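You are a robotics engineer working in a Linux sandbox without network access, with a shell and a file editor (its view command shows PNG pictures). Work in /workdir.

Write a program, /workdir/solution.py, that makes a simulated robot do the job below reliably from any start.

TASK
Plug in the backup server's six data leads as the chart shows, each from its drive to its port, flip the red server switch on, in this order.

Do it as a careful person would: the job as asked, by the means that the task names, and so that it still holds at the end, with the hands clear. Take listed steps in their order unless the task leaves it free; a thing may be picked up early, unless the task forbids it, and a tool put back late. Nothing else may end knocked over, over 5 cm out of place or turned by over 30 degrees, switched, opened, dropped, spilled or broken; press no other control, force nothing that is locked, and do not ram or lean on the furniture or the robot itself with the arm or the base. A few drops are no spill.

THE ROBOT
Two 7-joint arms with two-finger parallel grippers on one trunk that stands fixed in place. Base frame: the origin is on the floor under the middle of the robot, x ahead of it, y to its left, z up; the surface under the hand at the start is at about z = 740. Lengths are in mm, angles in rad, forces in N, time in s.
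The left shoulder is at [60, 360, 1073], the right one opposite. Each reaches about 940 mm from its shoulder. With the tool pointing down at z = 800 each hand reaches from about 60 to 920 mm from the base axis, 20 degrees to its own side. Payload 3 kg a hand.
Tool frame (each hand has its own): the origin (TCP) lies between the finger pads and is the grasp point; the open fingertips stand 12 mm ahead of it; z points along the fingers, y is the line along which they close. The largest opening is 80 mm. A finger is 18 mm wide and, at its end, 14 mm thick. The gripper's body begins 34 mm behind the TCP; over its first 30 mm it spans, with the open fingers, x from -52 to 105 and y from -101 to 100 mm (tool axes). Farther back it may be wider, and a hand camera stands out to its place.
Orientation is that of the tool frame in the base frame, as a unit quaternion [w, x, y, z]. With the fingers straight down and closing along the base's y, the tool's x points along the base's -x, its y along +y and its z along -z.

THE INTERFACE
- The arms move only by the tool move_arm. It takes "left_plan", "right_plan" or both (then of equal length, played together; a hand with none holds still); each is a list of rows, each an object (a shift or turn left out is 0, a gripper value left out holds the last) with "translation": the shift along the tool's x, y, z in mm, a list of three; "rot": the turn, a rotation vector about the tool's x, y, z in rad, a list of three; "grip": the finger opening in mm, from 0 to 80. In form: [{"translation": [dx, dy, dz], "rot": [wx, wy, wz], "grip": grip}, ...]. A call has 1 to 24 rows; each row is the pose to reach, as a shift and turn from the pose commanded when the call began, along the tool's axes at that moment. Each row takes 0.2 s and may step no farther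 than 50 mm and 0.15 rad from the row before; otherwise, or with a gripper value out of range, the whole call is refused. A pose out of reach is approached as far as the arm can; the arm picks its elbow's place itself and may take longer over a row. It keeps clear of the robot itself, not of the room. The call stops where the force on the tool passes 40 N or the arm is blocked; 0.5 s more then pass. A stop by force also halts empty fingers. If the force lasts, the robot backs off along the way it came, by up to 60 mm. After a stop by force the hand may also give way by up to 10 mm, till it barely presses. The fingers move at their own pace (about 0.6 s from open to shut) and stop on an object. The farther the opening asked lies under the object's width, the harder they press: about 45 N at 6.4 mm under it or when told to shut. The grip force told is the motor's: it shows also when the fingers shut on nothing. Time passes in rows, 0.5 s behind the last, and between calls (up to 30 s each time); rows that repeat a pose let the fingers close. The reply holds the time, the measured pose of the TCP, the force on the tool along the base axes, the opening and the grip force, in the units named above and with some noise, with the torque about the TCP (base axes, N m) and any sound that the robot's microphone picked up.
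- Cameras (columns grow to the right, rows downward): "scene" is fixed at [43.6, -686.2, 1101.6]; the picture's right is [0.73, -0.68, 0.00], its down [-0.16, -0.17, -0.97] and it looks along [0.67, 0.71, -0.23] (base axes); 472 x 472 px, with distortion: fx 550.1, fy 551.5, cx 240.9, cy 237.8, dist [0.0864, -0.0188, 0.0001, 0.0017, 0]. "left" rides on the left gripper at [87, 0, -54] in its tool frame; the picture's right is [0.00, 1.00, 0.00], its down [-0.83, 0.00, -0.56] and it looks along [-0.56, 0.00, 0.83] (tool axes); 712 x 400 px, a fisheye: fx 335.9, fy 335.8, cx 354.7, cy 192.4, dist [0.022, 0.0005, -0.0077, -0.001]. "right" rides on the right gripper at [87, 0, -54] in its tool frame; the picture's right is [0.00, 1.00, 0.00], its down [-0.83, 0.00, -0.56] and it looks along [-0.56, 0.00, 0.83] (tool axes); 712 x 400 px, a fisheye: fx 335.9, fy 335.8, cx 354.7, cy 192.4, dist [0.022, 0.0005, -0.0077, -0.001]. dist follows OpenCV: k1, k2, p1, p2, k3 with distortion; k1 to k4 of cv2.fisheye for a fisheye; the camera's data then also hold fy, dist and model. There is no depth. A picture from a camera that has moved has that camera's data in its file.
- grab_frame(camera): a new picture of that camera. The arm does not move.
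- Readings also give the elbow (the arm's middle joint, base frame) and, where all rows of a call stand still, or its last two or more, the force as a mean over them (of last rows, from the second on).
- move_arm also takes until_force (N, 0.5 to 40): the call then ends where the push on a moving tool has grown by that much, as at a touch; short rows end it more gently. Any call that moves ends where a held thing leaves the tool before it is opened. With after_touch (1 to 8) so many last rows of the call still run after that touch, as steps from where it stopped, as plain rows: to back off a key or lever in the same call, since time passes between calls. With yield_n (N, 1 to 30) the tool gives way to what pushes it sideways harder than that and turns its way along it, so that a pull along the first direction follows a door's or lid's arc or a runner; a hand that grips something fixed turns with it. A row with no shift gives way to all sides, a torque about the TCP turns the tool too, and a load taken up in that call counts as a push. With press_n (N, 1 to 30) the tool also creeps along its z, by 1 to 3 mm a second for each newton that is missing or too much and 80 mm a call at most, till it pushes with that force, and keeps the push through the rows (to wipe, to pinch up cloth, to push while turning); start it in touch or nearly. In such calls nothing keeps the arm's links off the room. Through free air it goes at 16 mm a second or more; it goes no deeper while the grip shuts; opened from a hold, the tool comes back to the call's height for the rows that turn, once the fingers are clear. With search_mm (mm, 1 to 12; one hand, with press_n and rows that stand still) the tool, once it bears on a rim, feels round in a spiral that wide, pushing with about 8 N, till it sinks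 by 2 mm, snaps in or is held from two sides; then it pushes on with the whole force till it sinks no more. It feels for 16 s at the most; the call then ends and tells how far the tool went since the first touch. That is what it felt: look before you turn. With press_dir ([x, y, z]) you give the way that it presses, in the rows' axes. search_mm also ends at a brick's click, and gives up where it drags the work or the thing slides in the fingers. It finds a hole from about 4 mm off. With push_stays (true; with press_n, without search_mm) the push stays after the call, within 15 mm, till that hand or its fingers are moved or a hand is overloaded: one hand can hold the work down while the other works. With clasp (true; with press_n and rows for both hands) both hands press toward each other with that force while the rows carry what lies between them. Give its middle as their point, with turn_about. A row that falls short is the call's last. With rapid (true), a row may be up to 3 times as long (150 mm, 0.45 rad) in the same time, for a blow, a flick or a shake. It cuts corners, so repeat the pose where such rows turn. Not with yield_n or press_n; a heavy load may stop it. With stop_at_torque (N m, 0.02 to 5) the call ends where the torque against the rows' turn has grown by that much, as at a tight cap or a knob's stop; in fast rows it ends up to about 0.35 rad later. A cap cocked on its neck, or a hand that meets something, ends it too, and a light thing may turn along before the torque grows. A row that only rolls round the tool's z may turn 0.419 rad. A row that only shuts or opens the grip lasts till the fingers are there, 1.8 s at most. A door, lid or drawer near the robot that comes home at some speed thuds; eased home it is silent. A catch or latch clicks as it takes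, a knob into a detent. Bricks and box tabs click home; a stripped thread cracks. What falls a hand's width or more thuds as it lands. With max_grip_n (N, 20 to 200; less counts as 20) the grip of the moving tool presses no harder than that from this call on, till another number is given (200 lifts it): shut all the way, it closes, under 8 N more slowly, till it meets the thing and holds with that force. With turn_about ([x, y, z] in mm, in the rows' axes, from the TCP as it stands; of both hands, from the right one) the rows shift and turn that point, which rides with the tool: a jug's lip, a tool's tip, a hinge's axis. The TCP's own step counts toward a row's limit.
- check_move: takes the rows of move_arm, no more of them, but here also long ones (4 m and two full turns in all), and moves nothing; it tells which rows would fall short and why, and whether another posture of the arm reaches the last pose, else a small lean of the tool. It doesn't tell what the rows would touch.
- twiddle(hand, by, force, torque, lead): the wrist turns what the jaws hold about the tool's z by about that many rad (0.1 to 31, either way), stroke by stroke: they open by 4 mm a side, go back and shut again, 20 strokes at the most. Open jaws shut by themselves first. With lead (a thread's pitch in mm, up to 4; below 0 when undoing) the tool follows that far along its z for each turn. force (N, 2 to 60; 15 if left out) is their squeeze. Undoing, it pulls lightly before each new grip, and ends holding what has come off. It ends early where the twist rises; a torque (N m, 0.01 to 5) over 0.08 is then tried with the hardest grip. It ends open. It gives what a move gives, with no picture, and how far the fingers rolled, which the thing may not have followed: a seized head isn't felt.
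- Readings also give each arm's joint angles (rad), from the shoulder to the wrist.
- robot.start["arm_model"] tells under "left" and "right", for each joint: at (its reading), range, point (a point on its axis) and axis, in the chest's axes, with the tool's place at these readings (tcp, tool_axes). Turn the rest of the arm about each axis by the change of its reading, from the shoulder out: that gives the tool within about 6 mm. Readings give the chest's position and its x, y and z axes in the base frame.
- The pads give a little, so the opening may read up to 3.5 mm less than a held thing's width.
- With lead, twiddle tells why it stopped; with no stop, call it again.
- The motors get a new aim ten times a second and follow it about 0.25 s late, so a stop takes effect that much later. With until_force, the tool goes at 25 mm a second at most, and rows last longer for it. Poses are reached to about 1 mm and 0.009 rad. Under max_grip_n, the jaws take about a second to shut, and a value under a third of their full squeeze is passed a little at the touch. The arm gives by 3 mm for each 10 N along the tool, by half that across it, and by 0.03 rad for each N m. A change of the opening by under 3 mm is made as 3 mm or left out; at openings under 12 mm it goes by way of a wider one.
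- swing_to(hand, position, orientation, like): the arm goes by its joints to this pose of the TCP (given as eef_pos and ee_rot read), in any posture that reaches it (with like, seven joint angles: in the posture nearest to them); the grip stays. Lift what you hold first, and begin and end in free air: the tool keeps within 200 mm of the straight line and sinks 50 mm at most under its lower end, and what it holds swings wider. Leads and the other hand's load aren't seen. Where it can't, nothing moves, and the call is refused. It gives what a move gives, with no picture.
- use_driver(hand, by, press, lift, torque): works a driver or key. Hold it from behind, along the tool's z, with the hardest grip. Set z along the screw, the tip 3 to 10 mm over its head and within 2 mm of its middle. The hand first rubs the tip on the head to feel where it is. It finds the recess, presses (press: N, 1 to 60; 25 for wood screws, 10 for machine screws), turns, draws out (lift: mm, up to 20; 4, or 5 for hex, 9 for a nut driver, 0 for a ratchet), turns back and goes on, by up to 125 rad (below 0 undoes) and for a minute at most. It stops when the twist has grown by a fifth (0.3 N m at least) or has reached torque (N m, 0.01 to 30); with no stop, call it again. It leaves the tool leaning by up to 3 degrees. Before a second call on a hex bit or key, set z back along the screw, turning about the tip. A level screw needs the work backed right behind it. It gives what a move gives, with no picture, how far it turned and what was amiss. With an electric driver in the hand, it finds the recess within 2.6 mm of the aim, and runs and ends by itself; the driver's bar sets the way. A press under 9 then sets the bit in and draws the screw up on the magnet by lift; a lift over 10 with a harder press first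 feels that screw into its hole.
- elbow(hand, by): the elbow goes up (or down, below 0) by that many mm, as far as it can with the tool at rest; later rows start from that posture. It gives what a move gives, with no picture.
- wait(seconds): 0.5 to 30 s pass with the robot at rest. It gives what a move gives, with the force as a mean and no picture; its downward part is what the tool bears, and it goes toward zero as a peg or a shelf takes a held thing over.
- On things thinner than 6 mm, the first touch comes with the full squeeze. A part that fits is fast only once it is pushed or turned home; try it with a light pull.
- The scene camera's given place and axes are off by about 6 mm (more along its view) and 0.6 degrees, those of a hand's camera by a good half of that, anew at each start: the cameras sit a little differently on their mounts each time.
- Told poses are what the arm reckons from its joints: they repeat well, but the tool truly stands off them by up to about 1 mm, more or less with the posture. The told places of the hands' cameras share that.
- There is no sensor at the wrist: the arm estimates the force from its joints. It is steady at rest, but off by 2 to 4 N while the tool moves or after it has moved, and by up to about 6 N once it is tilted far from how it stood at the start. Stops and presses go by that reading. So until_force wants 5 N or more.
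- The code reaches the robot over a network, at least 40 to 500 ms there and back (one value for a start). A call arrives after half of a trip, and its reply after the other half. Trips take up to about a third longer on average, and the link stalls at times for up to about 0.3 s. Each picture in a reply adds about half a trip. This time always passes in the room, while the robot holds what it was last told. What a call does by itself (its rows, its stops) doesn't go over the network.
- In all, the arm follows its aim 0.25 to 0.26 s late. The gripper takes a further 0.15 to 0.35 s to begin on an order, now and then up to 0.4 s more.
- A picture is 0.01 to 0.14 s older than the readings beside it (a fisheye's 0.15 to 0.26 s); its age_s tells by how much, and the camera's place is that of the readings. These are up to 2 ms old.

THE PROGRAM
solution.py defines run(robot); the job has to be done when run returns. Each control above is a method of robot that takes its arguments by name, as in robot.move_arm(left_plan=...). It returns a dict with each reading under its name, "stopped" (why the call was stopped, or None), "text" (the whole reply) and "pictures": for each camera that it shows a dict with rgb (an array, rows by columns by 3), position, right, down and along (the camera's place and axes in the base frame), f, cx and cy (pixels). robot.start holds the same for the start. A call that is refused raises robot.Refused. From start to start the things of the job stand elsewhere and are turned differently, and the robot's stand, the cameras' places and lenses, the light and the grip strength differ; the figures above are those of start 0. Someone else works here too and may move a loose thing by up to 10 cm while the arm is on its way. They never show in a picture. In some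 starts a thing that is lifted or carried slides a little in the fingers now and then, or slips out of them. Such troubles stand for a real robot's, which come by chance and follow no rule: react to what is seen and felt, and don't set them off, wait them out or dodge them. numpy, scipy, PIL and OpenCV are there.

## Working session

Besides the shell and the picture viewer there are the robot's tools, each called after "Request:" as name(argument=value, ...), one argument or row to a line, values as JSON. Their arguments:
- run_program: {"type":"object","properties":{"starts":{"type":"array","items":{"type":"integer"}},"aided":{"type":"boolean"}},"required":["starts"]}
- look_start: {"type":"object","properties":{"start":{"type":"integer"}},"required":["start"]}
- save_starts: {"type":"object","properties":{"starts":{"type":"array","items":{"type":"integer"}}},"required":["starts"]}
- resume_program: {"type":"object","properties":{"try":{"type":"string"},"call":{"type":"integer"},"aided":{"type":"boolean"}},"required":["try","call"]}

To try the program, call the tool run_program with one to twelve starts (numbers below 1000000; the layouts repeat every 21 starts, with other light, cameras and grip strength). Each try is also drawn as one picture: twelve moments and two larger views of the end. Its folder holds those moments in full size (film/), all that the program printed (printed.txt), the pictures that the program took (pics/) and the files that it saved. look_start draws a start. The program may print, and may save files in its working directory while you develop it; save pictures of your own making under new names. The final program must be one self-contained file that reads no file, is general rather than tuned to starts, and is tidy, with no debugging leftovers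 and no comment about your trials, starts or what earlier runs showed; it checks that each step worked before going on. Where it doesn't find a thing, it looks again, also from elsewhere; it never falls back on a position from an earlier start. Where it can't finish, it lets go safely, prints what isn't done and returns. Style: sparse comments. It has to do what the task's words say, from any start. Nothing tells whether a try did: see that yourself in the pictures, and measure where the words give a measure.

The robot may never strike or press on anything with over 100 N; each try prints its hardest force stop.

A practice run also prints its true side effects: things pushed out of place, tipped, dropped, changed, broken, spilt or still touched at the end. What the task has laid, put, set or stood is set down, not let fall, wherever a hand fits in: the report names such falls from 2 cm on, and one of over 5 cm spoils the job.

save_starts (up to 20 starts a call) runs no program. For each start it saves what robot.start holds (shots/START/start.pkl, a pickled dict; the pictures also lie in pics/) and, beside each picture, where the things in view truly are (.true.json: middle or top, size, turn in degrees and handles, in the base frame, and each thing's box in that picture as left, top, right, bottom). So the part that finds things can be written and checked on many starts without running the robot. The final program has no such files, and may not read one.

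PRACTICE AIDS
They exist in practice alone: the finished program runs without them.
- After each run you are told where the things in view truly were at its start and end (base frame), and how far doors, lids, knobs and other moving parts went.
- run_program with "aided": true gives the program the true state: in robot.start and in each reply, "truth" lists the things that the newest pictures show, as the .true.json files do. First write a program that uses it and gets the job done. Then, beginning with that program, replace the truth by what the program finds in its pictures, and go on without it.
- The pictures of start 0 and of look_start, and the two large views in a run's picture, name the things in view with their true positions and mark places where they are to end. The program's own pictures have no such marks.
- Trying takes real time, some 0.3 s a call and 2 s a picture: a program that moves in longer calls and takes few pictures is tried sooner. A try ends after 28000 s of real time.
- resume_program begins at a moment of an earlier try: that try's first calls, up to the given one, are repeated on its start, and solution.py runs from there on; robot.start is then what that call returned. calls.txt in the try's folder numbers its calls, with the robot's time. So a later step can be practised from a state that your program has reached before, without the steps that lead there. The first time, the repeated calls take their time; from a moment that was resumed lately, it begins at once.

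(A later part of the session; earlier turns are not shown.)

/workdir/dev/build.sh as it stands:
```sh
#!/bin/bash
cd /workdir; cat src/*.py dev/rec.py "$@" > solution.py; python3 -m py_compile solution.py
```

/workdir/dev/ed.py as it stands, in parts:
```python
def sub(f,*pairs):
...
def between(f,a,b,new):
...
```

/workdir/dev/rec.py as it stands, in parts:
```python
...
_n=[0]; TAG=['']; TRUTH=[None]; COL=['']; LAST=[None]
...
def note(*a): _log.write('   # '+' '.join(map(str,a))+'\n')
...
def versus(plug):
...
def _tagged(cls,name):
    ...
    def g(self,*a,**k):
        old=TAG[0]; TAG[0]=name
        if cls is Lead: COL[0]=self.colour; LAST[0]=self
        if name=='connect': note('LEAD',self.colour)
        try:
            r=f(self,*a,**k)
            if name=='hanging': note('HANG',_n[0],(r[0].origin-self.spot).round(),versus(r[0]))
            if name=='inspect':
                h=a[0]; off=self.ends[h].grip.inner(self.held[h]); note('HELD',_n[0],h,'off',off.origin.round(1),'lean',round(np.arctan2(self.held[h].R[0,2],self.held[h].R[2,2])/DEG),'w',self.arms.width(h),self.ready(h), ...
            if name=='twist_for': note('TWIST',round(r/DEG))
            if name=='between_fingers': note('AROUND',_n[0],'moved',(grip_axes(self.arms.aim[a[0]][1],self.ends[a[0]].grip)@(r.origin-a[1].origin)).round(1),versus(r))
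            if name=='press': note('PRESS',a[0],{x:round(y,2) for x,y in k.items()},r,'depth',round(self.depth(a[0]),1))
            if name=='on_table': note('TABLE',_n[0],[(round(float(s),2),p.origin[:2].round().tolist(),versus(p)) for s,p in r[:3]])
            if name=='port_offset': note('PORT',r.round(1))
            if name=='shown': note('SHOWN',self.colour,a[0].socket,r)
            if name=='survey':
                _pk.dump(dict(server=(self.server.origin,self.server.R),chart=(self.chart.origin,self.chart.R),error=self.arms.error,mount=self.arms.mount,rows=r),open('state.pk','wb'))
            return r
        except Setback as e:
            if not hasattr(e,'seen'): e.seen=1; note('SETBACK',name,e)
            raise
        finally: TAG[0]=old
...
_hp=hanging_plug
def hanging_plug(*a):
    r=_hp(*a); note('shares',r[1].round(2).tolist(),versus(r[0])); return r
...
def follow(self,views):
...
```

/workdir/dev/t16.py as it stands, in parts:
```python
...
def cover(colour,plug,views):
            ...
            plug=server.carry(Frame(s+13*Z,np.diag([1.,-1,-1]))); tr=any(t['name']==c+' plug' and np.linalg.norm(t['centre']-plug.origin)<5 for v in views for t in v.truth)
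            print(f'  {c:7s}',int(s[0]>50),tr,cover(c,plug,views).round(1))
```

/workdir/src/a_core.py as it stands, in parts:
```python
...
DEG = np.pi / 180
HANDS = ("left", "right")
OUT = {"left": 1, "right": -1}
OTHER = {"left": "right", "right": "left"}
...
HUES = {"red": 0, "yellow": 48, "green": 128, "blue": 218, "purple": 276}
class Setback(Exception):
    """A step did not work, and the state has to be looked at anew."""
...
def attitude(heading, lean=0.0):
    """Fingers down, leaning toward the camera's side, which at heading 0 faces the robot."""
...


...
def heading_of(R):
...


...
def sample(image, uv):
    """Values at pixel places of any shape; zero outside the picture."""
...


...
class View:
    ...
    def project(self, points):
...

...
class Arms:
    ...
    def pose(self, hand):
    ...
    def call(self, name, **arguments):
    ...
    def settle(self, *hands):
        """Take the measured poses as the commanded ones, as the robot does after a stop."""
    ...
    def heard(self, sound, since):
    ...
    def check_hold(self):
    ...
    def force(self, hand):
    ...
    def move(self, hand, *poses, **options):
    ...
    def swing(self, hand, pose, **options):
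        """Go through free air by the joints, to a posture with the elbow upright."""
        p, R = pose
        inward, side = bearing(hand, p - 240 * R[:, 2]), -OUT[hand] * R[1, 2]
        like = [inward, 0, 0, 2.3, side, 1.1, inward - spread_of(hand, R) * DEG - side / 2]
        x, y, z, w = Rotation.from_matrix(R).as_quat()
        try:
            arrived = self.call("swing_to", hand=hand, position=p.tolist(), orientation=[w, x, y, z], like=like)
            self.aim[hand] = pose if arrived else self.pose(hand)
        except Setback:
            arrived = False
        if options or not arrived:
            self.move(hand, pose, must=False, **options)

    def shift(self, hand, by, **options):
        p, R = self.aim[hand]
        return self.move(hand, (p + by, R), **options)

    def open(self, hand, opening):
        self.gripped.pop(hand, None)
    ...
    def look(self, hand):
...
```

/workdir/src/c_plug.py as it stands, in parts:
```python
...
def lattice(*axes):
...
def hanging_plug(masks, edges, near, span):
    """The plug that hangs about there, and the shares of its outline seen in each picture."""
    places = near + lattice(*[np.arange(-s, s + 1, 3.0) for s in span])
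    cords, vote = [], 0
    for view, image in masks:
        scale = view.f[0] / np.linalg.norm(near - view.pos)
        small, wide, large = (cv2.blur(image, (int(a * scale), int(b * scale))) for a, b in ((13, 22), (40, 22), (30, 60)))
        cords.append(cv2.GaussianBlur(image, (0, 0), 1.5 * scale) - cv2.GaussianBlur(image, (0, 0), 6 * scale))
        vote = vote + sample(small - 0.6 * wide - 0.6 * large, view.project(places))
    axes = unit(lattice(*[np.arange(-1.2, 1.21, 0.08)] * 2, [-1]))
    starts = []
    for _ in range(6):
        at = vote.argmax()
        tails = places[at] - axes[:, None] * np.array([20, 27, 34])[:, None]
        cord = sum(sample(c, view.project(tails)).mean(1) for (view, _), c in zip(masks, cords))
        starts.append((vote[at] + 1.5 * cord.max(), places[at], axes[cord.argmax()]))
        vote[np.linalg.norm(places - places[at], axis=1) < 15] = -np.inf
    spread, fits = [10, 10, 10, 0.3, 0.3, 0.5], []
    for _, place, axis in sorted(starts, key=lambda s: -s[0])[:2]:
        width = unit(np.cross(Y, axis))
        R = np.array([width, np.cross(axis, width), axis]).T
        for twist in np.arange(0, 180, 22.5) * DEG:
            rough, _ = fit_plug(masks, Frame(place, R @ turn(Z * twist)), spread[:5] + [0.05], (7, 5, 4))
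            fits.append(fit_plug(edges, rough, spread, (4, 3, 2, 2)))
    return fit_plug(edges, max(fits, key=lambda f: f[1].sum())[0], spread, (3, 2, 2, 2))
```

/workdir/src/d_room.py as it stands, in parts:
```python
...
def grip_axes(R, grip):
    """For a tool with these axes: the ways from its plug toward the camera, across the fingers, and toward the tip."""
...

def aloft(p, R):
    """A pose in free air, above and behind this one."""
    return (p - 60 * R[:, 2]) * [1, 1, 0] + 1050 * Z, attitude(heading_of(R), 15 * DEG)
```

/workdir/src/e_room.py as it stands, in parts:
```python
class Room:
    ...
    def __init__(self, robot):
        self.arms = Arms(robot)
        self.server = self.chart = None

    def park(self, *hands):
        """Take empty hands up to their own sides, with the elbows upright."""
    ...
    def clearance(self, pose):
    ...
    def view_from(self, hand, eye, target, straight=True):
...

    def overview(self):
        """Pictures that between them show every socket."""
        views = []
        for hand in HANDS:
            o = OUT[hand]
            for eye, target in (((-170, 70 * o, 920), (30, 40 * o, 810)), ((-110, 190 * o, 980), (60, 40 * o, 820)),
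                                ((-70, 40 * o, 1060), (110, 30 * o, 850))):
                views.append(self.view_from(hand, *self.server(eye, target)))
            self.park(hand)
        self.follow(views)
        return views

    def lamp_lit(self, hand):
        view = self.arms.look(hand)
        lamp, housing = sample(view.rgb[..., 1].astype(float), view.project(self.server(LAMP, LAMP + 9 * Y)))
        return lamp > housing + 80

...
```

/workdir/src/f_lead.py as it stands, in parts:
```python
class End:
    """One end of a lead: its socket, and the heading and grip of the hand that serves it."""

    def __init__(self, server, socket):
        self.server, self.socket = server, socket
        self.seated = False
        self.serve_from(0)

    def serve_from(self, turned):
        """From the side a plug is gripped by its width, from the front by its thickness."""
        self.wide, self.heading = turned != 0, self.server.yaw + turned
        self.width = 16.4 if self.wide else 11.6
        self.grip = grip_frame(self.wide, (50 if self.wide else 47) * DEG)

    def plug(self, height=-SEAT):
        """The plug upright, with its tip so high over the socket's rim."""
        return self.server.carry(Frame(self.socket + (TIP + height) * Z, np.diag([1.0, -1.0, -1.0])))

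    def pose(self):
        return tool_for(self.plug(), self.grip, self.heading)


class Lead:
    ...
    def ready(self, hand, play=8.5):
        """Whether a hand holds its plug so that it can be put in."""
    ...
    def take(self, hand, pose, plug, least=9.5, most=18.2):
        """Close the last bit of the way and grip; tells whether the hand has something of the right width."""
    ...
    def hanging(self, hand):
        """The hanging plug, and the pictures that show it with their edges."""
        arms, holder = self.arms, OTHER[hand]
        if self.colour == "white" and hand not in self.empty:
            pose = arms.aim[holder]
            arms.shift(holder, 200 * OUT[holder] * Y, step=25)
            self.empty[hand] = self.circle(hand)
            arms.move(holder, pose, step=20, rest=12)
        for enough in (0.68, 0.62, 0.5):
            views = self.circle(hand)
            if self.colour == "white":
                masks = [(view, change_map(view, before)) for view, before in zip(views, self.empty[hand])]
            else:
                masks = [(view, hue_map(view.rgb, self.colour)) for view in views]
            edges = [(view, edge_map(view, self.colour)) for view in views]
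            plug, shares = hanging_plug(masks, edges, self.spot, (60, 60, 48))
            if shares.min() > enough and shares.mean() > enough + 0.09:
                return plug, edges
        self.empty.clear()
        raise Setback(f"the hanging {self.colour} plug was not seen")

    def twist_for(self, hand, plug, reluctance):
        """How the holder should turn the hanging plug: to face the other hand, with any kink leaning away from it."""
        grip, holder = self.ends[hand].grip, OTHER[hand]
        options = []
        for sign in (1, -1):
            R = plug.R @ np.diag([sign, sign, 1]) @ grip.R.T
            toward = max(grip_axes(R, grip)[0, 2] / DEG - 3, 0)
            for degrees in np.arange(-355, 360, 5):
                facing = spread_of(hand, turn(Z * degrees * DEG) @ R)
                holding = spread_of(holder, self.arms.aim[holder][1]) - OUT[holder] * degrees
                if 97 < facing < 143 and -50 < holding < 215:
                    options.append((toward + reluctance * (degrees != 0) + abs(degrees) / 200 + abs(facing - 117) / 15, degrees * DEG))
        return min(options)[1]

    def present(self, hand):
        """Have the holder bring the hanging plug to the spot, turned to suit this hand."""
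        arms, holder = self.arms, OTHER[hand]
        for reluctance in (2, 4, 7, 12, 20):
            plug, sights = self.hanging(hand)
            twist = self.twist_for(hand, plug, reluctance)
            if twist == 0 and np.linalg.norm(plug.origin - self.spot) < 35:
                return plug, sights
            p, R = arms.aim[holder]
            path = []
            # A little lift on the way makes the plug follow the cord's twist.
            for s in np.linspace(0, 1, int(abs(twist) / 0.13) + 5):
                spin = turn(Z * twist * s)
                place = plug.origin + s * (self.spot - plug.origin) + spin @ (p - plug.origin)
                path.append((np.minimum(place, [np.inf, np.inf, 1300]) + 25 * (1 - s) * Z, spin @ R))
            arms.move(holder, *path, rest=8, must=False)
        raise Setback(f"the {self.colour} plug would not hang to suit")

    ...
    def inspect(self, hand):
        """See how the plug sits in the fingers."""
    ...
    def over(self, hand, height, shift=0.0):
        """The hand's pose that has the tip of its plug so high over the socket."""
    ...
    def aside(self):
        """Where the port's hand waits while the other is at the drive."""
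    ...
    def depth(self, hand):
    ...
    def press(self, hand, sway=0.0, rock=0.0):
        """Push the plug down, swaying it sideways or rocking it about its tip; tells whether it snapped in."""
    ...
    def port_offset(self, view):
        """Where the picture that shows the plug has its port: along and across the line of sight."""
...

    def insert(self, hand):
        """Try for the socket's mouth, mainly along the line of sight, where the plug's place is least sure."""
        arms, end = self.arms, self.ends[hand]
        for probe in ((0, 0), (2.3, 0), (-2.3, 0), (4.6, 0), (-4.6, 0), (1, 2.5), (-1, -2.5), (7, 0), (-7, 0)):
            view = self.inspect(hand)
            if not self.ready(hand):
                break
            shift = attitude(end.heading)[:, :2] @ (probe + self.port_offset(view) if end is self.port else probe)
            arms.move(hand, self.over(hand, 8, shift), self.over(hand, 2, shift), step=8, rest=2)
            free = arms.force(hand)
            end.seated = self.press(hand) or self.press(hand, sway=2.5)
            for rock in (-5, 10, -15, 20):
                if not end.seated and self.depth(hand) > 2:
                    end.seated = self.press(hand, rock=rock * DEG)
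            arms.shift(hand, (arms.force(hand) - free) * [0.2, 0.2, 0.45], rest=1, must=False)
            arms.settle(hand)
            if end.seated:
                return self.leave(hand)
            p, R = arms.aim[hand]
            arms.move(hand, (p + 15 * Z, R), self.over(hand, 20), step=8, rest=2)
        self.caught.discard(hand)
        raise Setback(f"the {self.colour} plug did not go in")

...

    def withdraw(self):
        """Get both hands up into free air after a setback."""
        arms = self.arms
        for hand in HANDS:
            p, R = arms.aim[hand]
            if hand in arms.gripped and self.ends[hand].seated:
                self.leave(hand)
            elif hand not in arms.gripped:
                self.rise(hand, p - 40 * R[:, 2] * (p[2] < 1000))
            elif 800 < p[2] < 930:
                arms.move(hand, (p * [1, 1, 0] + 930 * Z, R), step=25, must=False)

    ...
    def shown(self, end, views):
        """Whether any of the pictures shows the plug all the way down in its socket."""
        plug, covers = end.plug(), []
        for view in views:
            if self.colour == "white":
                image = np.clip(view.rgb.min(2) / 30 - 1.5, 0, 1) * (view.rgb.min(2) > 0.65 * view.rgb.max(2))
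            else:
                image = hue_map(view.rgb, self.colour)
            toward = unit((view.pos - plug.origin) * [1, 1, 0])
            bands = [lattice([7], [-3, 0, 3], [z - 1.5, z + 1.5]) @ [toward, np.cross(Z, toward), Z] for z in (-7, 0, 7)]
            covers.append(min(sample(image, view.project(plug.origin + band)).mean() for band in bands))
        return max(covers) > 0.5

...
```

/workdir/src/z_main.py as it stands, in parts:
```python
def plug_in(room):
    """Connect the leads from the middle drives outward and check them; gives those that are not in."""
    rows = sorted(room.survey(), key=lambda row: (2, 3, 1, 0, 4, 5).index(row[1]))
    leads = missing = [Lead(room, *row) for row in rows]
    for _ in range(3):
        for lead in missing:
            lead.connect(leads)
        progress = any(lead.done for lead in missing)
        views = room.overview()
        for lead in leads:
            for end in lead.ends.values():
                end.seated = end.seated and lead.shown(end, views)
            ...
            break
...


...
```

```bash
cd /workdir; cp -r src dev/src_027; cat > /tmp/e2.py <<'EOF'
exec(open('/workdir/dev/ed.py').read())
between('src/a_core.py','''        try:
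            arrived = self.call("swing_to"''','    def shift','''        try:
            arrived = self.call("swing_to", hand=hand, position=p.tolist(), orientation=[w, x, y, z], like=like)
        except Setback:
            return self.move(hand, pose, must=False, **options)
        self.aim[hand] = pose if arrived else self.pose(hand)
        self.check_hold()
        if self.read["stopped"]:
            raise Setback(f"a swing ended early: {self.read['stopped']}")
        if options or not arrived:
            self.move(hand, pose, must=False, **options)

''')
sub('src/c_plug.py',('''    cords, vote = [], 0
''','''    cords, vote = [cord_map(*mask, near) for mask in masks], 0
'''),('''        cords.append(cv2.GaussianBlur(image, (0, 0), 1.5 * scale) - cv2.GaussianBlur(image, (0, 0), 6 * scale))
''',''),('''def hanging_plug(''','''def cord_map(view, image, near):
    scale = view.f[0] / np.linalg.norm(near - view.pos)
    return cv2.GaussianBlur(image, (0, 0), 1.5 * scale) - cv2.GaussianBlur(image, (0, 0), 6 * scale)


def cord_bend(masks, plug):
    """How the cord stands off the hanging plug's axis at the height of the gripper's body."""
    grid = lattice(*[np.arange(-15, 15.1, 1.5)] * 2, [0]) @ plug.R.T
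    bends = grid + 66 * (Z - plug.R[:, 2] * plug.R[2, 2])
    s = np.linspace(0.3, 1.15, 10)[:, None, None]
    cords = plug.origin - (20 + 58 * s) * plug.R[:, 2] + s ** 1.6 * bends
    score = np.mean([sample(cord_map(view, image, plug.origin), view.project(cords)) for view, image in masks], (0, 1))
    return bends[(score - 0.003 * np.linalg.norm(grid, axis=1)).argmax()]


def hanging_plug('''))
sub('src/e_room.py',('''        self.server = self.chart = None
''','''        self.server = self.chart = None
        self.bias = {}
'''))
between('src/e_room.py','    def overview(self','    def lamp_lit','''    def overview(self, *hands):
        """Pictures that between them show every socket."""
        views = []
        for hand in hands:
            o = OUT[hand]
            for eye, target in (((-170, 70 * o, 920), (30, 40 * o, 810)), ((-110, 190 * o, 980), (60, 40 * o, 820)),
                                ((-70, 90 * o, 1060), (110, 50 * o, 850))):
                views.append(self.view_from(hand, *self.server(eye, target)))
            self.park(hand)
        self.follow(views)
        return views

''')
sub('src/z_main.py',('room.overview()','room.overview(*HANDS)'))
sub('src/f_lead.py',
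('''        self.seated = False
        self.serve_from(0)''','''        self.seated, self.since = False, 0
        self.serve_from(0)'''),
('"""The hanging plug, and the pictures that show it with their edges."""','"""The hanging plug, the bend of its cord, and the pictures that show it with their edges."""'),
('                return plug, edges\n','                return plug, cord_bend(masks, plug), edges\n'),
('def twist_for(self, hand, plug, reluctance):','def twist_for(self, hand, plug, bend, reluctance):'),
('with any kink leaning away from it','with the cord bending away from it'),
('toward = max(grip_axes(R, grip)[0, 2] / DEG - 3, 0)','toward = max(grip_axes(R, grip)[0] @ bend + abs(R[:, 1] @ bend) / 6 - 1, 0)'),
('''                if 97 < facing < 143 and -50 < holding < 215:
                    options.append((toward + reluctance * (degrees != 0) + abs(degrees) / 200 + abs(facing - 117) / 15, degrees * DEG))
''','''                if 95 < facing < 145 and -68 < holding < 245:
                    strain = abs(facing - 117) / 15 + max(holding - 215, -45 - holding, 0) / 15
                    options.append((toward + strain + reluctance * (degrees != 0) + abs(degrees) / 200, degrees * DEG))
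'''),
('''            plug, sights = self.hanging(hand)
            twist = self.twist_for(hand, plug, reluctance)''','''            plug, bend, sights = self.hanging(hand)
            twist = self.twist_for(hand, plug, bend, reluctance)'''),
)
between('src/f_lead.py','    def insert(self','    def withdraw','''    def seat(self, hand):
        """Press the plug home from where it hovers; tells whether it snapped in."""
        free = self.arms.force(hand)
        snapped = self.press(hand) or self.depth(hand) < 14 and self.press(hand, sway=2.5 if hand == self.driver else 1.5)
        for rock in (-5, 10, -15):
            if not snapped and 2 < self.depth(hand) < 14 and not self.arms.read["stopped"]:
                snapped = self.press(hand, rock=rock * DEG)
        self.arms.shift(hand, (self.arms.force(hand) - free) * [0.2, 0.2, 0.45], rest=1, must=False)
        self.arms.settle(hand)
        return snapped

    def insert(self, hand):
        """Try for the socket's mouth, mainly along the line of sight, where the plug's place is least sure."""
        arms, end = self.arms, self.ends[hand]
        kind = hand, end.wide, end is self.port
        for probe in self.room.bias.get(kind, 0) + PROBES:
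            view = self.inspect(hand)
            if not self.ready(hand):
                break
            shift = attitude(end.heading)[:, :2] @ (probe + self.port_offset(view) if end is self.port else probe)
            arms.move(hand, self.over(hand, 8, shift), self.over(hand, 2, shift), step=8, rest=2)
            end.seated, end.since = self.seat(hand), len(arms.sounds)
            if end.seated:
                self.room.bias[kind] = 0.7 * probe
                return self.leave(hand)
            astray = self.depth(hand) > 14
            p, R = arms.aim[hand]
            arms.move(hand, (p + (15 + max(self.depth(hand), 0)) * Z, R), self.over(hand, 20), step=8, rest=2)
            if astray:
                break
        self.caught.discard(hand)
        raise Setback(f"the {self.colour} plug did not go in")

    def rise(self, hand, clear):
        """Take an empty hand up by way of a clear place, dodging any lead that hooks on to it."""
        arms, R = self.arms, self.arms.aim[hand][1]
        back, side = -R[:, 2] * [1, 1, 0], R[:, 1]
        for dodge in (0 * Z, 70 * back, 50 * side + 30 * back, -50 * side + 30 * back, -40 * back):
            start = clear + dodge
            if dodge.any() and self.room.clearance((start, R)) < 5:
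                continue
            top = start + max(1070 - start[2], 0) * (Z + 0.1 * back)
            arms.move(hand, (clear, R), (start, R), (top, R), step=25, until_force=11, must=False)
            if not arms.read["stopped"]:
                break
        self.room.park(hand)

    def leave(self, hand):
        """Let go of a seated plug and draw back from it."""
        arms, end = self.arms, self.ends[hand]
        arms.open(hand, end.width + 14)
        arms.settle(hand)
        p, R = arms.aim[hand]
        self.rise(hand, p + 35 * Z if end.wide else p - 45 * R[:, 2])

    def unplug(self, hand):
        """Pull the only seated plug out again, so that the other end can be caught as it hangs."""
        arms, end = self.arms, self.ends[hand]
        if OTHER[hand] in arms.gripped:
            arms.move(OTHER[hand], self.aside(), step=30)
        end.seated = self.shown(end, self.room.overview(hand))
        if not end.seated:
            return
        p, R = end.pose()
        arms.swing(hand, ((p - 60 * R[:, 2]) * [1, 1, 0] + 1050 * Z, attitude(heading_of(R), 15 * DEG)), grip=end.width + 14)
        arms.move(hand, (p - 45 * R[:, 2], R), step=35)
        if not self.take(hand, (p, R), end.plug()):
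            raise Setback(f"the seated {self.colour} plug was not taken")
        since = len(arms.sounds)
        end.seated = not (arms.shift(hand, 30 * Z, step=3, must=False) or arms.heard("pop", since))
        if end.seated:
            raise Setback(f"the {self.colour} plug would not come out")
        arms.shift(hand, 60 * Z, step=20)

''')
sub('src/f_lead.py',('"""Whether any of the pictures shows the plug all the way down in its socket."""','"""Whether the pictures between them show the plug all the way down in its socket."""'),
('''            covers.append(min(sample(image, view.project(plug.origin + band)).mean() for band in bands))
        return max(covers) > 0.5''','''            covers.append([sample(image, view.project(plug.origin + band)).mean() for band in bands])
        return np.max(covers, 0).min() > (0.45 if self.arms.heard("pop", end.since) else 0.15)'''),
('class End:','''PROBES = np.array([(0, 0), (2.3, 0), (-2.3, 0), (4.6, 0), (-4.6, 0), (1, 2.5), (-1, -2.5), (7, 0), (-7, 0)])


class End:'''))
between('src/d_room.py','\n\ndef aloft',None,'')
sub('dev/rec.py',("note('HANG',_n[0],(r[0].origin-self.spot).round(),versus(r[0]))","note('HANG',_n[0],(r[0].origin-self.spot).round(),versus(r[0]),'bend',r[1].round())"),
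("        if name=='connect': note","        if name=='leave' and a[0]==self.driver and not self.drive.wide:\n            self.arms.look(self.porter); cv2.imwrite(f'{_n[0]:03d}_scene.png',self.arms.robot.grab_frame(camera='scene')['pictures']['scene']['rgb'][...,::-1])\n        if name=='connect': note"))
sub('dev/t16.py',("covers.append(min(sample(image, view.project(plug.origin + band)).mean() for band in bands))\n    return np.array(covers)","covers.append([sample(image, view.project(plug.origin + band)).mean() for band in bands])\n    c=np.array(covers); return np.array([c.max(0).min(),c[:3].max(0).min(),c[3:].max(0).min()])"),
("tr,cover(c,plug,views).round(1))","tr,cover(c,plug,views).round(1),'other',np.max([cover(o,plug,views) for o in list(HUES) if o!=c],0).round(1),cover('white',plug,views).round(1))"))
EOF
python3 /tmp/e2.py && dev/build.sh dev/full.py; tail -5 src/d_room.py;  python3 dev/t16.py runs/027_start1 runs/027_start2 runs/027_start12  runs/027_start9 
```

```text
def tool_for(plug, grip, heading=0.0):
    """The hand's pose that has a plug in this grip; of the two, the one nearer to the heading."""
    both = [plug.R @ np.diag([s, s, 1]) @ grip.R.T for s in (1, -1)]
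    R = min(both, key=lambda R: abs(wrap(heading_of(R) - heading)))
    return plug.origin - R @ grip.origin, R
runs/027_start1
  red     1 True [1. 1. 1.] other [0. 0. 0.] [0.6 0.6 0. ]
  red     0 True [1.  1.  0.9] other [0. 0. 0.] [0. 0. 0.]
  yellow  1 True [1. 1. 1.] other [0. 0. 0.] [0.9 0.  0.9]
  yellow  0 True [1. 1. 1.] other [0. 0. 0.] [0. 0. 0.]
  green   1 True [0.5 0.3 0.3] other [0.4 0.4 0.3] [0.1 0.1 0. ]
  green   0 True [0.9 0.9 0.7] other [0. 0. 0.] [0. 0. 0.]
  blue    1 True [1.  0.9 1. ] other [0.4 0.  0.4] [0. 0. 0.]
  blue    0 True [1.  0.7 1. ] other [0. 0. 0.] [0. 0. 0.]
  white   1 True [1.  0.9 1. ] other [0. 0. 0.] [1.  0.9 1. ]
  white   0 True [1. 1. 1.] other [0. 0. 0.] [1. 1. 1.]
  purple  1 False [1.  0.7 1. ] other [0. 0. 0.] [1. 0. 1.]
  purple  0 False [1.  0.6 1. ] other [0. 0. 0.] [0. 0. 0.]
runs/027_start2
  red     1 True [1.  1.  0.9] other [0. 0. 0.] [0.6 0.6 0. ]
  red     0 True [1. 1. 1.] other [0. 0. 0.] [0. 0. 0.]
  yellow  1 True [1. 1. 1.] other [0.3 0.  0.3] [0.2 0.  0.1]
  yellow  0 True [1. 1. 1.] other [0. 0. 0.] [0. 0. 0.]
  green   1 True [0.8 0.6 0.8] other [0.5 0.3 0.4] [0. 0. 0.]
  green   0 True [1.  1.  0.8] other [0. 0. 0.] [0. 0. 0.]
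  blue    1 True [1. 1. 1.] other [0.3 0.  0.3] [0. 0. 0.]
  blue    0 True [1.  0.6 1. ] other [0. 0. 0.] [0. 0. 0.]
  white   1 True [1. 1. 1.] other [0.3 0.3 0. ] [1. 1. 1.]
  white   0 True [1. 1. 1.] other [0.1 0.1 0. ] [1. 1. 1.]
  purple  1 False [1.  0.7 1. ] other [0. 0. 0.] [0.6 0.  0.6]
  purple  0 False [1.  0.6 1. ] other [0. 0. 0.] [0. 0. 0.]
runs/027_start12
  red     1 True [1. 1. 1.] other [0. 0. 0.] [0.8 0.8 0. ]
  red     0 True [1.  1.  0.8] other [0. 0. 0.] [0. 0. 0.]
  yellow  1 False [0. 0. 0.] other [0.6 0.1 0.6] [0.7 0.6 0.2]
  yellow  0 False [0. 0. 0.] other [0. 0. 0.] [0.2 0.2 0. ]
  green   1 True [0.8 0.8 0.5] other [0.5 0.5 0. ] [0. 0. 0.]
  green   0 True [1.  1.  0.7] other [0. 0. 0.] [0. 0. 0.]
  blue    1 True [1.  0.6 1. ] other [0.3 0.3 0.3] [0. 0. 0.]
  blue    0 True [1.  0.7 1. ] other [0. 0. 0.] [0. 0. 0.]
  white   1 True [1. 1. 1.] other [0.1 0.1 0. ] [1. 1. 1.]
  white   0 True [1. 1. 1.] other [0. 0. 0.] [1. 1. 1.]
  purple  1 False [1.  0.7 1. ] other [0. 0. 0.] [0.6 0.  0.6]
  purple  0 False [1.  0.6 1. ] other [0. 0. 0.] [0. 0. 0.]
runs/027_start9
  red     1 True [1. 1. 1.] other [0. 0. 0.] [0.9 0.9 0. ]
  red     0 True [1.  1.  0.8] other [0. 0. 0.] [0. 0. 0.]
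  yellow  1 True [1. 1. 1.] other [0. 0. 0.] [0.7 0.3 0.7]
  yellow  0 True [1. 1. 1.] other [0. 0. 0.] [0. 0. 0.]
  green   1 False [0. 0. 0.] other [0.5 0.5 0.4] [0.5 0.5 0. ]
  green   0 False [0. 0. 0.] other [0. 0. 0.] [0.1 0.1 0. ]
  blue    1 True [1.  1.  0.9] other [0. 0. 0.] [0. 0. 0.]
  blue    0 True [1.  0.6 1. ] other [0. 0. 0.] [0. 0. 0.]
  white   1 True [1. 1. 1.] other [0.1 0.1 0. ] [1. 1. 1.]
  white   0 True [1. 1. 1.] other [0. 0. 0.] [1. 1. 1.]
  purple  1 False [1.  0.8 1. ] other [0. 0. 0.] [0. 0. 0.]
  purple  0 False [1.  0.6 1. ] other [0. 0. 0.] [0. 0. 0.]
```

Request:
run_program(
  starts=[9,12,5,13,14,15],
  aided=true,
)

```text
start 9: the program ran to its end; ended at 1393 s after 864 calls; force stops 2, the hardest at 49 N; side effects: none; picture: runs/028_start9/film.png
truly, at the start (base frame, mm): red data lead middle [595.0, 103.0, 743.0]; red plug middle [488.0, 120.0, 746.0], turned -89.0 degrees; red plug middle [489.0, 72.0, 746.0], turned -89.0 degrees; yellow data lead middle [572.0, -307.0, 743.0]; yellow plug middle [483.0, -261.0, 746.0], turned -59.0 degrees; yellow plug middle [508.0, -302.0, 746.0], turned -59.0 degrees; green data lead middle [723.0, 321.0, 743.0]; green plug middle [625.0, 369.0, 746.0], turned -104.0 degrees; green plug middle [614.0, 322.0, 746.0], turned -104.0 degrees; blue data lead middle [724.0, -519.0, 743.0]; blue plug middle [624.0, -476.0, 746.0], turned -101.0 degrees; blue plug middle [615.0, -523.0, 746.0], turned -101.0 degrees; white data lead middle [635.0, 247.0, 743.0]; white plug middle [526.0, 234.0, 746.0], turned -71.0 degrees; white plug middle [542.0, 189.0, 746.0], turned -71.0 degrees; purple data lead middle [742.0, -316.0, 743.0]
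truly, at the end (base frame, mm): red data lead middle [449.0, -76.0, 744.0]; red plug middle [524.0, 61.0, 746.0], turned -5.0 degrees; red plug middle [511.0, -200.0, 747.0], turned -95.0 degrees; yellow data lead middle [758.0, -114.0, 872.0]; yellow plug middle [651.0, -97.0, 792.0], turned -14.0 degrees; yellow plug middle [805.0, -53.0, 870.0], turned -16.0 degrees; green data lead middle [732.0, -74.0, 844.0]; green plug middle [795.0, -91.0, 870.0], turned 164.0 degrees; green plug middle [681.0, 19.0, 792.0], turned -16.0 degrees; blue data lead middle [717.0, -104.0, 861.0]; blue plug middle [632.0, -174.0, 792.0], turned -13.0 degrees; blue plug middle [785.0, -130.0, 870.0], turned -12.0 degrees; white data lead middle [732.0, -99.0, 852.0]; white plug middle [776.0, -170.0, 871.0], turned -14.0 degrees; white plug middle [661.0, -58.0, 793.0], turned -14.0 degrees; purple data lead middle [693.0, -156.0, 871.0]
Not done: the red lead is not plugged in: a move ended early: out of reach.
Not done: the switch was left off.

start 12: the program ran to its end; ended at 1602 s after 913 calls; force stops 2, the hardest at 40 N; side effects: none; picture: runs/028_start12/film.png
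truly, at the start (base frame, mm): red data lead middle [678.0, 156.0, 743.0]; red plug middle [594.0, 225.0, 746.0], turned -117.0 degrees; red plug middle [572.0, 183.0, 746.0], turned -117.0 degrees; yellow data lead middle [577.0, -340.0, 743.0]; yellow plug middle [464.0, -339.0, 746.0], turned -57.0 degrees; yellow plug middle [490.0, -379.0, 746.0], turned -57.0 degrees; green data lead middle [516.0, 353.0, 743.0]; green plug middle [431.0, 421.0, 746.0], turned -112.0 degrees; green plug middle [409.0, 378.0, 746.0], turned -116.0 degrees; blue data lead middle [508.0, -429.0, 743.0]; blue plug middle [398.0, -438.0, 746.0], turned -73.0 degrees; blue plug middle [413.0, -484.0, 746.0], turned -73.0 degrees; white data lead middle [563.0, 332.0, 744.0]; white plug middle [455.0, 317.0, 746.0], turned -69.0 degrees; white plug middle [471.0, 271.0, 746.0], turned -71.0 degrees; purple data lead middle [681.0, -300.0, 743.0]
truly, at the end (base frame, mm): red data lead middle [660.0, -25.0, 882.0]; red plug middle [564.0, 4.0, 792.0], turned 173.0 degrees; red plug middle [704.0, 33.0, 870.0], turned -6.0 degrees; yellow data lead middle [645.0, -51.0, 896.0]; yellow plug middle [557.0, -76.0, 792.0], turned -4.0 degrees; yellow plug middle [701.0, -7.0, 870.0], turned -5.0 degrees; green data lead middle [639.0, -42.0, 849.0]; green plug middle [567.0, 44.0, 792.0], turned 174.0 degrees; green plug middle [698.0, -47.0, 870.0], turned -6.0 degrees; blue data lead middle [624.0, -83.0, 847.0]; blue plug middle [551.0, -156.0, 792.0], turned 177.0 degrees; blue plug middle [694.0, -87.0, 870.0], turned -3.0 degrees; white data lead middle [661.0, -41.0, 879.0]; white plug middle [561.0, -36.0, 792.0], turned 177.0 degrees; white plug middle [692.0, -126.0,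 870.0], turned -4.0 degrees; purple data lead middle [635.0, -90.0, 880.0]
All six leads are plugged in, and the server is on.

start 5: the program ran to its end; ended at 1431 s after 829 calls; force stops 0; side effects: none; picture: runs/028_start5/film.png
truly, at the start (base frame, mm): red data lead middle [542.0, 169.0, 743.0]; red plug middle [435.0, 154.0, 746.0], turned -73.0 degrees; red plug middle [449.0, 108.0, 746.0], turned -73.0 degrees; yellow data lead middle [535.0, -308.0, 743.0]; yellow plug middle [434.0, -275.0, 746.0], turned -53.0 degrees; yellow plug middle [463.0, -314.0, 746.0], turned -53.0 degrees; green data lead middle [598.0, 365.0, 743.0]; green plug middle [516.0, 437.0, 746.0], turned -119.0 degrees; green plug middle [493.0, 395.0, 746.0], turned -119.0 degrees; blue data lead middle [686.0, -485.0, 743.0]; blue plug middle [576.0, -485.0, 746.0], turned -77.0 degrees; blue plug middle [587.0, -532.0, 746.0], turned -77.0 degrees; white data lead middle [578.0, 243.0, 743.0]; white plug middle [474.0, 209.0, 746.0], turned -59.0 degrees; white plug middle [498.0, 168.0, 746.0], turned -59.0 degrees; purple data lead middle [675.0, -284.0, 743.0]
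truly, at the end (base frame, mm): red data lead middle [705.0, -38.0, 873.0]; red plug middle [762.0, 30.0, 870.0], turned 176.0 degrees; red plug middle [623.0, -5.0, 792.0], turned -2.0 degrees; yellow data lead middle [705.0, -47.0, 846.0]; yellow plug middle [761.0, -10.0, 870.0], turned -4.0 degrees; yellow plug middle [621.0, -86.0, 792.0], turned 0.0 degrees; green data lead middle [693.0, -29.0, 833.0]; green plug middle [624.0, 34.0, 792.0], turned 176.0 degrees; green plug middle [760.0, -50.0, 870.0], turned 177.0 degrees; blue data lead middle [692.0, -109.0, 837.0]; blue plug middle [758.0, -90.0, 870.0], turned 0.0 degrees; blue plug middle [618.0, -166.0, 792.0], turned 0.0 degrees; white data lead middle [717.0, -44.0, 889.0]; white plug middle [623.0, -46.0, 792.0], turned 179.0 degrees; white plug middle [757.0, -130.0, 870.0], turned -1.0 degrees; purple data lead middle [707.0, -100.0, 882.0]
All six leads are plugged in, and the server is on.

start 13: the program ran to its end; ended at 2403 s after 1888 calls; force stops 13, the hardest at 50 N; side effects: nas tipped; box broken; nas was pushed out of place; box was pushed out of place; picture: runs/028_start13/film.png
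truly, at the start (base frame, mm): red data lead middle [602.0, 91.0, 743.0]; red plug middle [519.0, 163.0, 746.0], turned -119.0 degrees; red plug middle [496.0, 121.0, 746.0], turned -119.0 degrees; yellow data lead middle [623.0, -396.0, 743.0]; yellow plug middle [518.0, -366.0, 746.0], turned -93.0 degrees; yellow plug middle [515.0, -414.0, 746.0], turned -93.0 degrees; green data lead middle [537.0, 353.0, 743.0]; green plug middle [433.0, 321.0, 746.0], turned -60.0 degrees; green plug middle [456.0, 279.0, 746.0], turned -60.0 degrees; blue data lead middle [739.0, -629.0, 743.0]; blue plug middle [670.0, -543.0, 746.0], turned -128.0 degrees; blue plug middle [640.0, -581.0, 746.0], turned -128.0 degrees; white data lead middle [718.0, 298.0, 743.0]; white plug middle [609.0, 287.0, 746.0], turned -72.0 degrees; white plug middle [624.0, 242.0, 746.0], turned -72.0 degrees; purple data lead middle [578.0, -228.0, 743.0]
truly, at the end (base frame, mm): red data lead middle [648.0, 7.0, 922.0]; red plug middle [626.0, -44.0, 804.0], turned 71.0 degrees; red plug middle [634.0, 27.0, 855.0], turned 64.0 degrees; yellow data lead middle [681.0, 96.0, 798.0]; yellow plug middle [597.0, 115.0, 763.0], turned 71.0 degrees; yellow plug middle [653.0, 43.0, 915.0], turned -111.0 degrees; green data lead middle [634.0, 100.0, 835.0]; green plug middle [634.0, 99.0, 763.0], turned 74.0 degrees; green plug middle [543.0, 91.0, 916.0], turned -105.0 degrees; blue data lead middle [684.0, 68.0, 831.0]; blue plug middle [671.0, 83.0, 763.0], turned -121.0 degrees; blue plug middle [726.0, 10.0, 916.0], turned -121.0 degrees; white data lead middle [579.0, -150.0, 747.0]; white plug middle [510.0, -71.0, 750.0], turned -122.0 degrees; white plug middle [489.0, -113.0,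 750.0], turned -91.0 degrees; purple data lead middle [627.0, -135.0, 747.0]
e 1384, in plug_in
    lead.connect(leads)
    ~~~~~~~~~~~~^^^^^^^
  File "solution.py", line 1451, in g
    r=f(self,*a,**k)
  File "solution.py", line 1366, in connect
    self.fetch()
    ~~~~~~~~~~^^
  File "solution.py", line 1185, in fetch
    self.pick()
    ~~~~~~~~~^^
  File "solution.py", line 1451, in g
    r=f(self,*a,**k)
  File "solution.py", line 1018, in pick
    arms.move(hand, (p + 22 * Z, R), step=30)
    ~~~~~~~~~^^^^^^^^^^^^^^^^^^^^^^^^^^^^^^^^
  File "solution.py", line 264, in move
    return self.travel({hand: list(poses)}, **options)
           ~~~~~~~~~~~^^^^^^^^^^^^^^^^^^^^^^^^^^^^^^^^
  File "solution.py", line 249, in travel
    arrived = self.call("move_arm", **plans, **options)
  File "solution.py", line 1431, in _logged
    if self.read['time']>CAP[0]: raise KeyError('dev cap')
                                 ^^^^^^^^^^^^^^^^^^^^^^^^^
KeyError: 'dev cap'

start 14: the program ran to its end; ended at 1285 s after 755 calls; force stops 0; side effects: none; picture: runs/028_start14/film.png
truly, at the start (base frame, mm): red data lead middle [567.0, 102.0, 743.0]; red plug middle [459.0, 86.0, 746.0], turned -69.0 degrees; red plug middle [476.0, 41.0, 746.0], turned -69.0 degrees; yellow data lead middle [650.0, -378.0, 743.0]; yellow plug middle [542.0, -396.0, 746.0], turned -68.0 degrees; yellow plug middle [561.0, -441.0, 746.0], turned -68.0 degrees; green data lead middle [630.0, 280.0, 743.0]; green plug middle [541.0, 344.0, 746.0], turned -113.0 degrees; green plug middle [522.0, 300.0, 746.0], turned -113.0 degrees; blue data lead middle [552.0, -488.0, 743.0]; blue plug middle [443.0, -474.0, 746.0], turned -85.0 degrees; blue plug middle [448.0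, -522.0, 746.0], turned -85.0 degrees; white data lead middle [665.0, 185.0, 743.0]; white plug middle [568.0, 235.0, 746.0], turned -105.0 degrees; white plug middle [556.0, 189.0, 746.0], turned -105.0 degrees; purple data lead middle [567.0, -260.0, 743.0]
truly, at the end (base frame, mm): red data lead middle [733.0, 11.0, 841.0]; red plug middle [661.0, -43.0, 792.0], turned -171.0 degrees; red plug middle [792.0, 18.0, 870.0], turned -173.0 degrees; yellow data lead middle [773.0, -110.0, 877.0]; yellow plug middle [797.0, -21.0, 870.0], turned -172.0 degrees; yellow plug middle [674.0, -121.0, 792.0], turned 7.0 degrees; green data lead middle [739.0, -72.0, 843.0]; green plug middle [804.0, -61.0, 870.0], turned -173.0 degrees; green plug middle [656.0, -3.0, 792.0], turned 7.0 degrees; blue data lead middle [728.0, -98.0, 865.0]; blue plug middle [686.0, -200.0, 792.0], turned 10.0 degrees; blue plug middle [810.0, -100.0, 870.0], turned 10.0 degrees; white data lead middle [748.0, -96.0, 846.0]; white plug middle [816.0, -140.0, 870.0], turned 10.0 degrees; white plug middle [667.0, -82.0, 792.0], turned 9.0 degrees; purple data lead middle [764.0, -118.0, 882.0]
All six leads are plugged in, and the server is on.

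start 15: the program ran to its end; ended at 1192 s after 742 calls; force stops 0; side effects: none; picture: runs/028_start15/film.png
truly, at the start (base frame, mm): red data lead middle [489.0, -10.0, 743.0]; red plug middle [412.0, 69.0, 746.0], turned -123.0 degrees; red plug middle [386.0, 29.0, 746.0], turned -123.0 degrees; yellow data lead middle [561.0, -418.0, 743.0]; yellow plug middle [460.0, -370.0, 746.0], turned -99.0 degrees; yellow plug middle [453.0, -425.0, 746.0], turned -106.0 degrees; green data lead middle [534.0, 318.0, 744.0]; green plug middle [443.0, 384.0, 746.0], turned -112.0 degrees; green plug middle [430.0, 337.0, 746.0], turned -113.0 degrees; blue data lead middle [537.0, -443.0, 744.0]; blue plug middle [434.0, -480.0, 746.0], turned -57.0 degrees; blue plug middle [460.0, -521.0, 746.0], turned -58.0 degrees; white data lead middle [565.0, 240.0, 744.0]; white plug middle [467.0, 283.0, 747.0], turned -94.0 degrees; white plug middle [454.0, 239.0, 746.0], turned -103.0 degrees; purple data lead middle [509.0, -263.0, 743.0]
truly, at the end (base frame, mm): red data lead middle [687.0, -87.0, 875.0]; red plug middle [742.0, -21.0, 870.0], turned 177.0 degrees; red plug middle [602.0, -57.0, 792.0], turned -2.0 degrees; yellow data lead middle [677.0, -110.0, 847.0]; yellow plug middle [600.0, -137.0, 792.0], turned 177.0 degrees; yellow plug middle [740.0, -61.0, 870.0], turned 176.0 degrees; green data lead middle [675.0, -100.0, 846.0]; green plug middle [739.0, -101.0, 870.0], turned 177.0 degrees; green plug middle [604.0, -17.0, 792.0], turned -4.0 degrees; blue data lead middle [672.0, -138.0, 850.0]; blue plug middle [597.0, -217.0, 792.0], turned -180.0 degrees; blue plug middle [738.0, -141.0, 870.0], turned 0.0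 degrees; white data lead middle [695.0, -96.0, 893.0]; white plug middle [601.0, -97.0, 792.0], turned 179.0 degrees; white plug middle [737.0, -181.0, 870.0], turned -2.0 degrees; purple data lead middle [690.0, -153.0, 898.0]
All six leads are plugged in, and the server is on.
```

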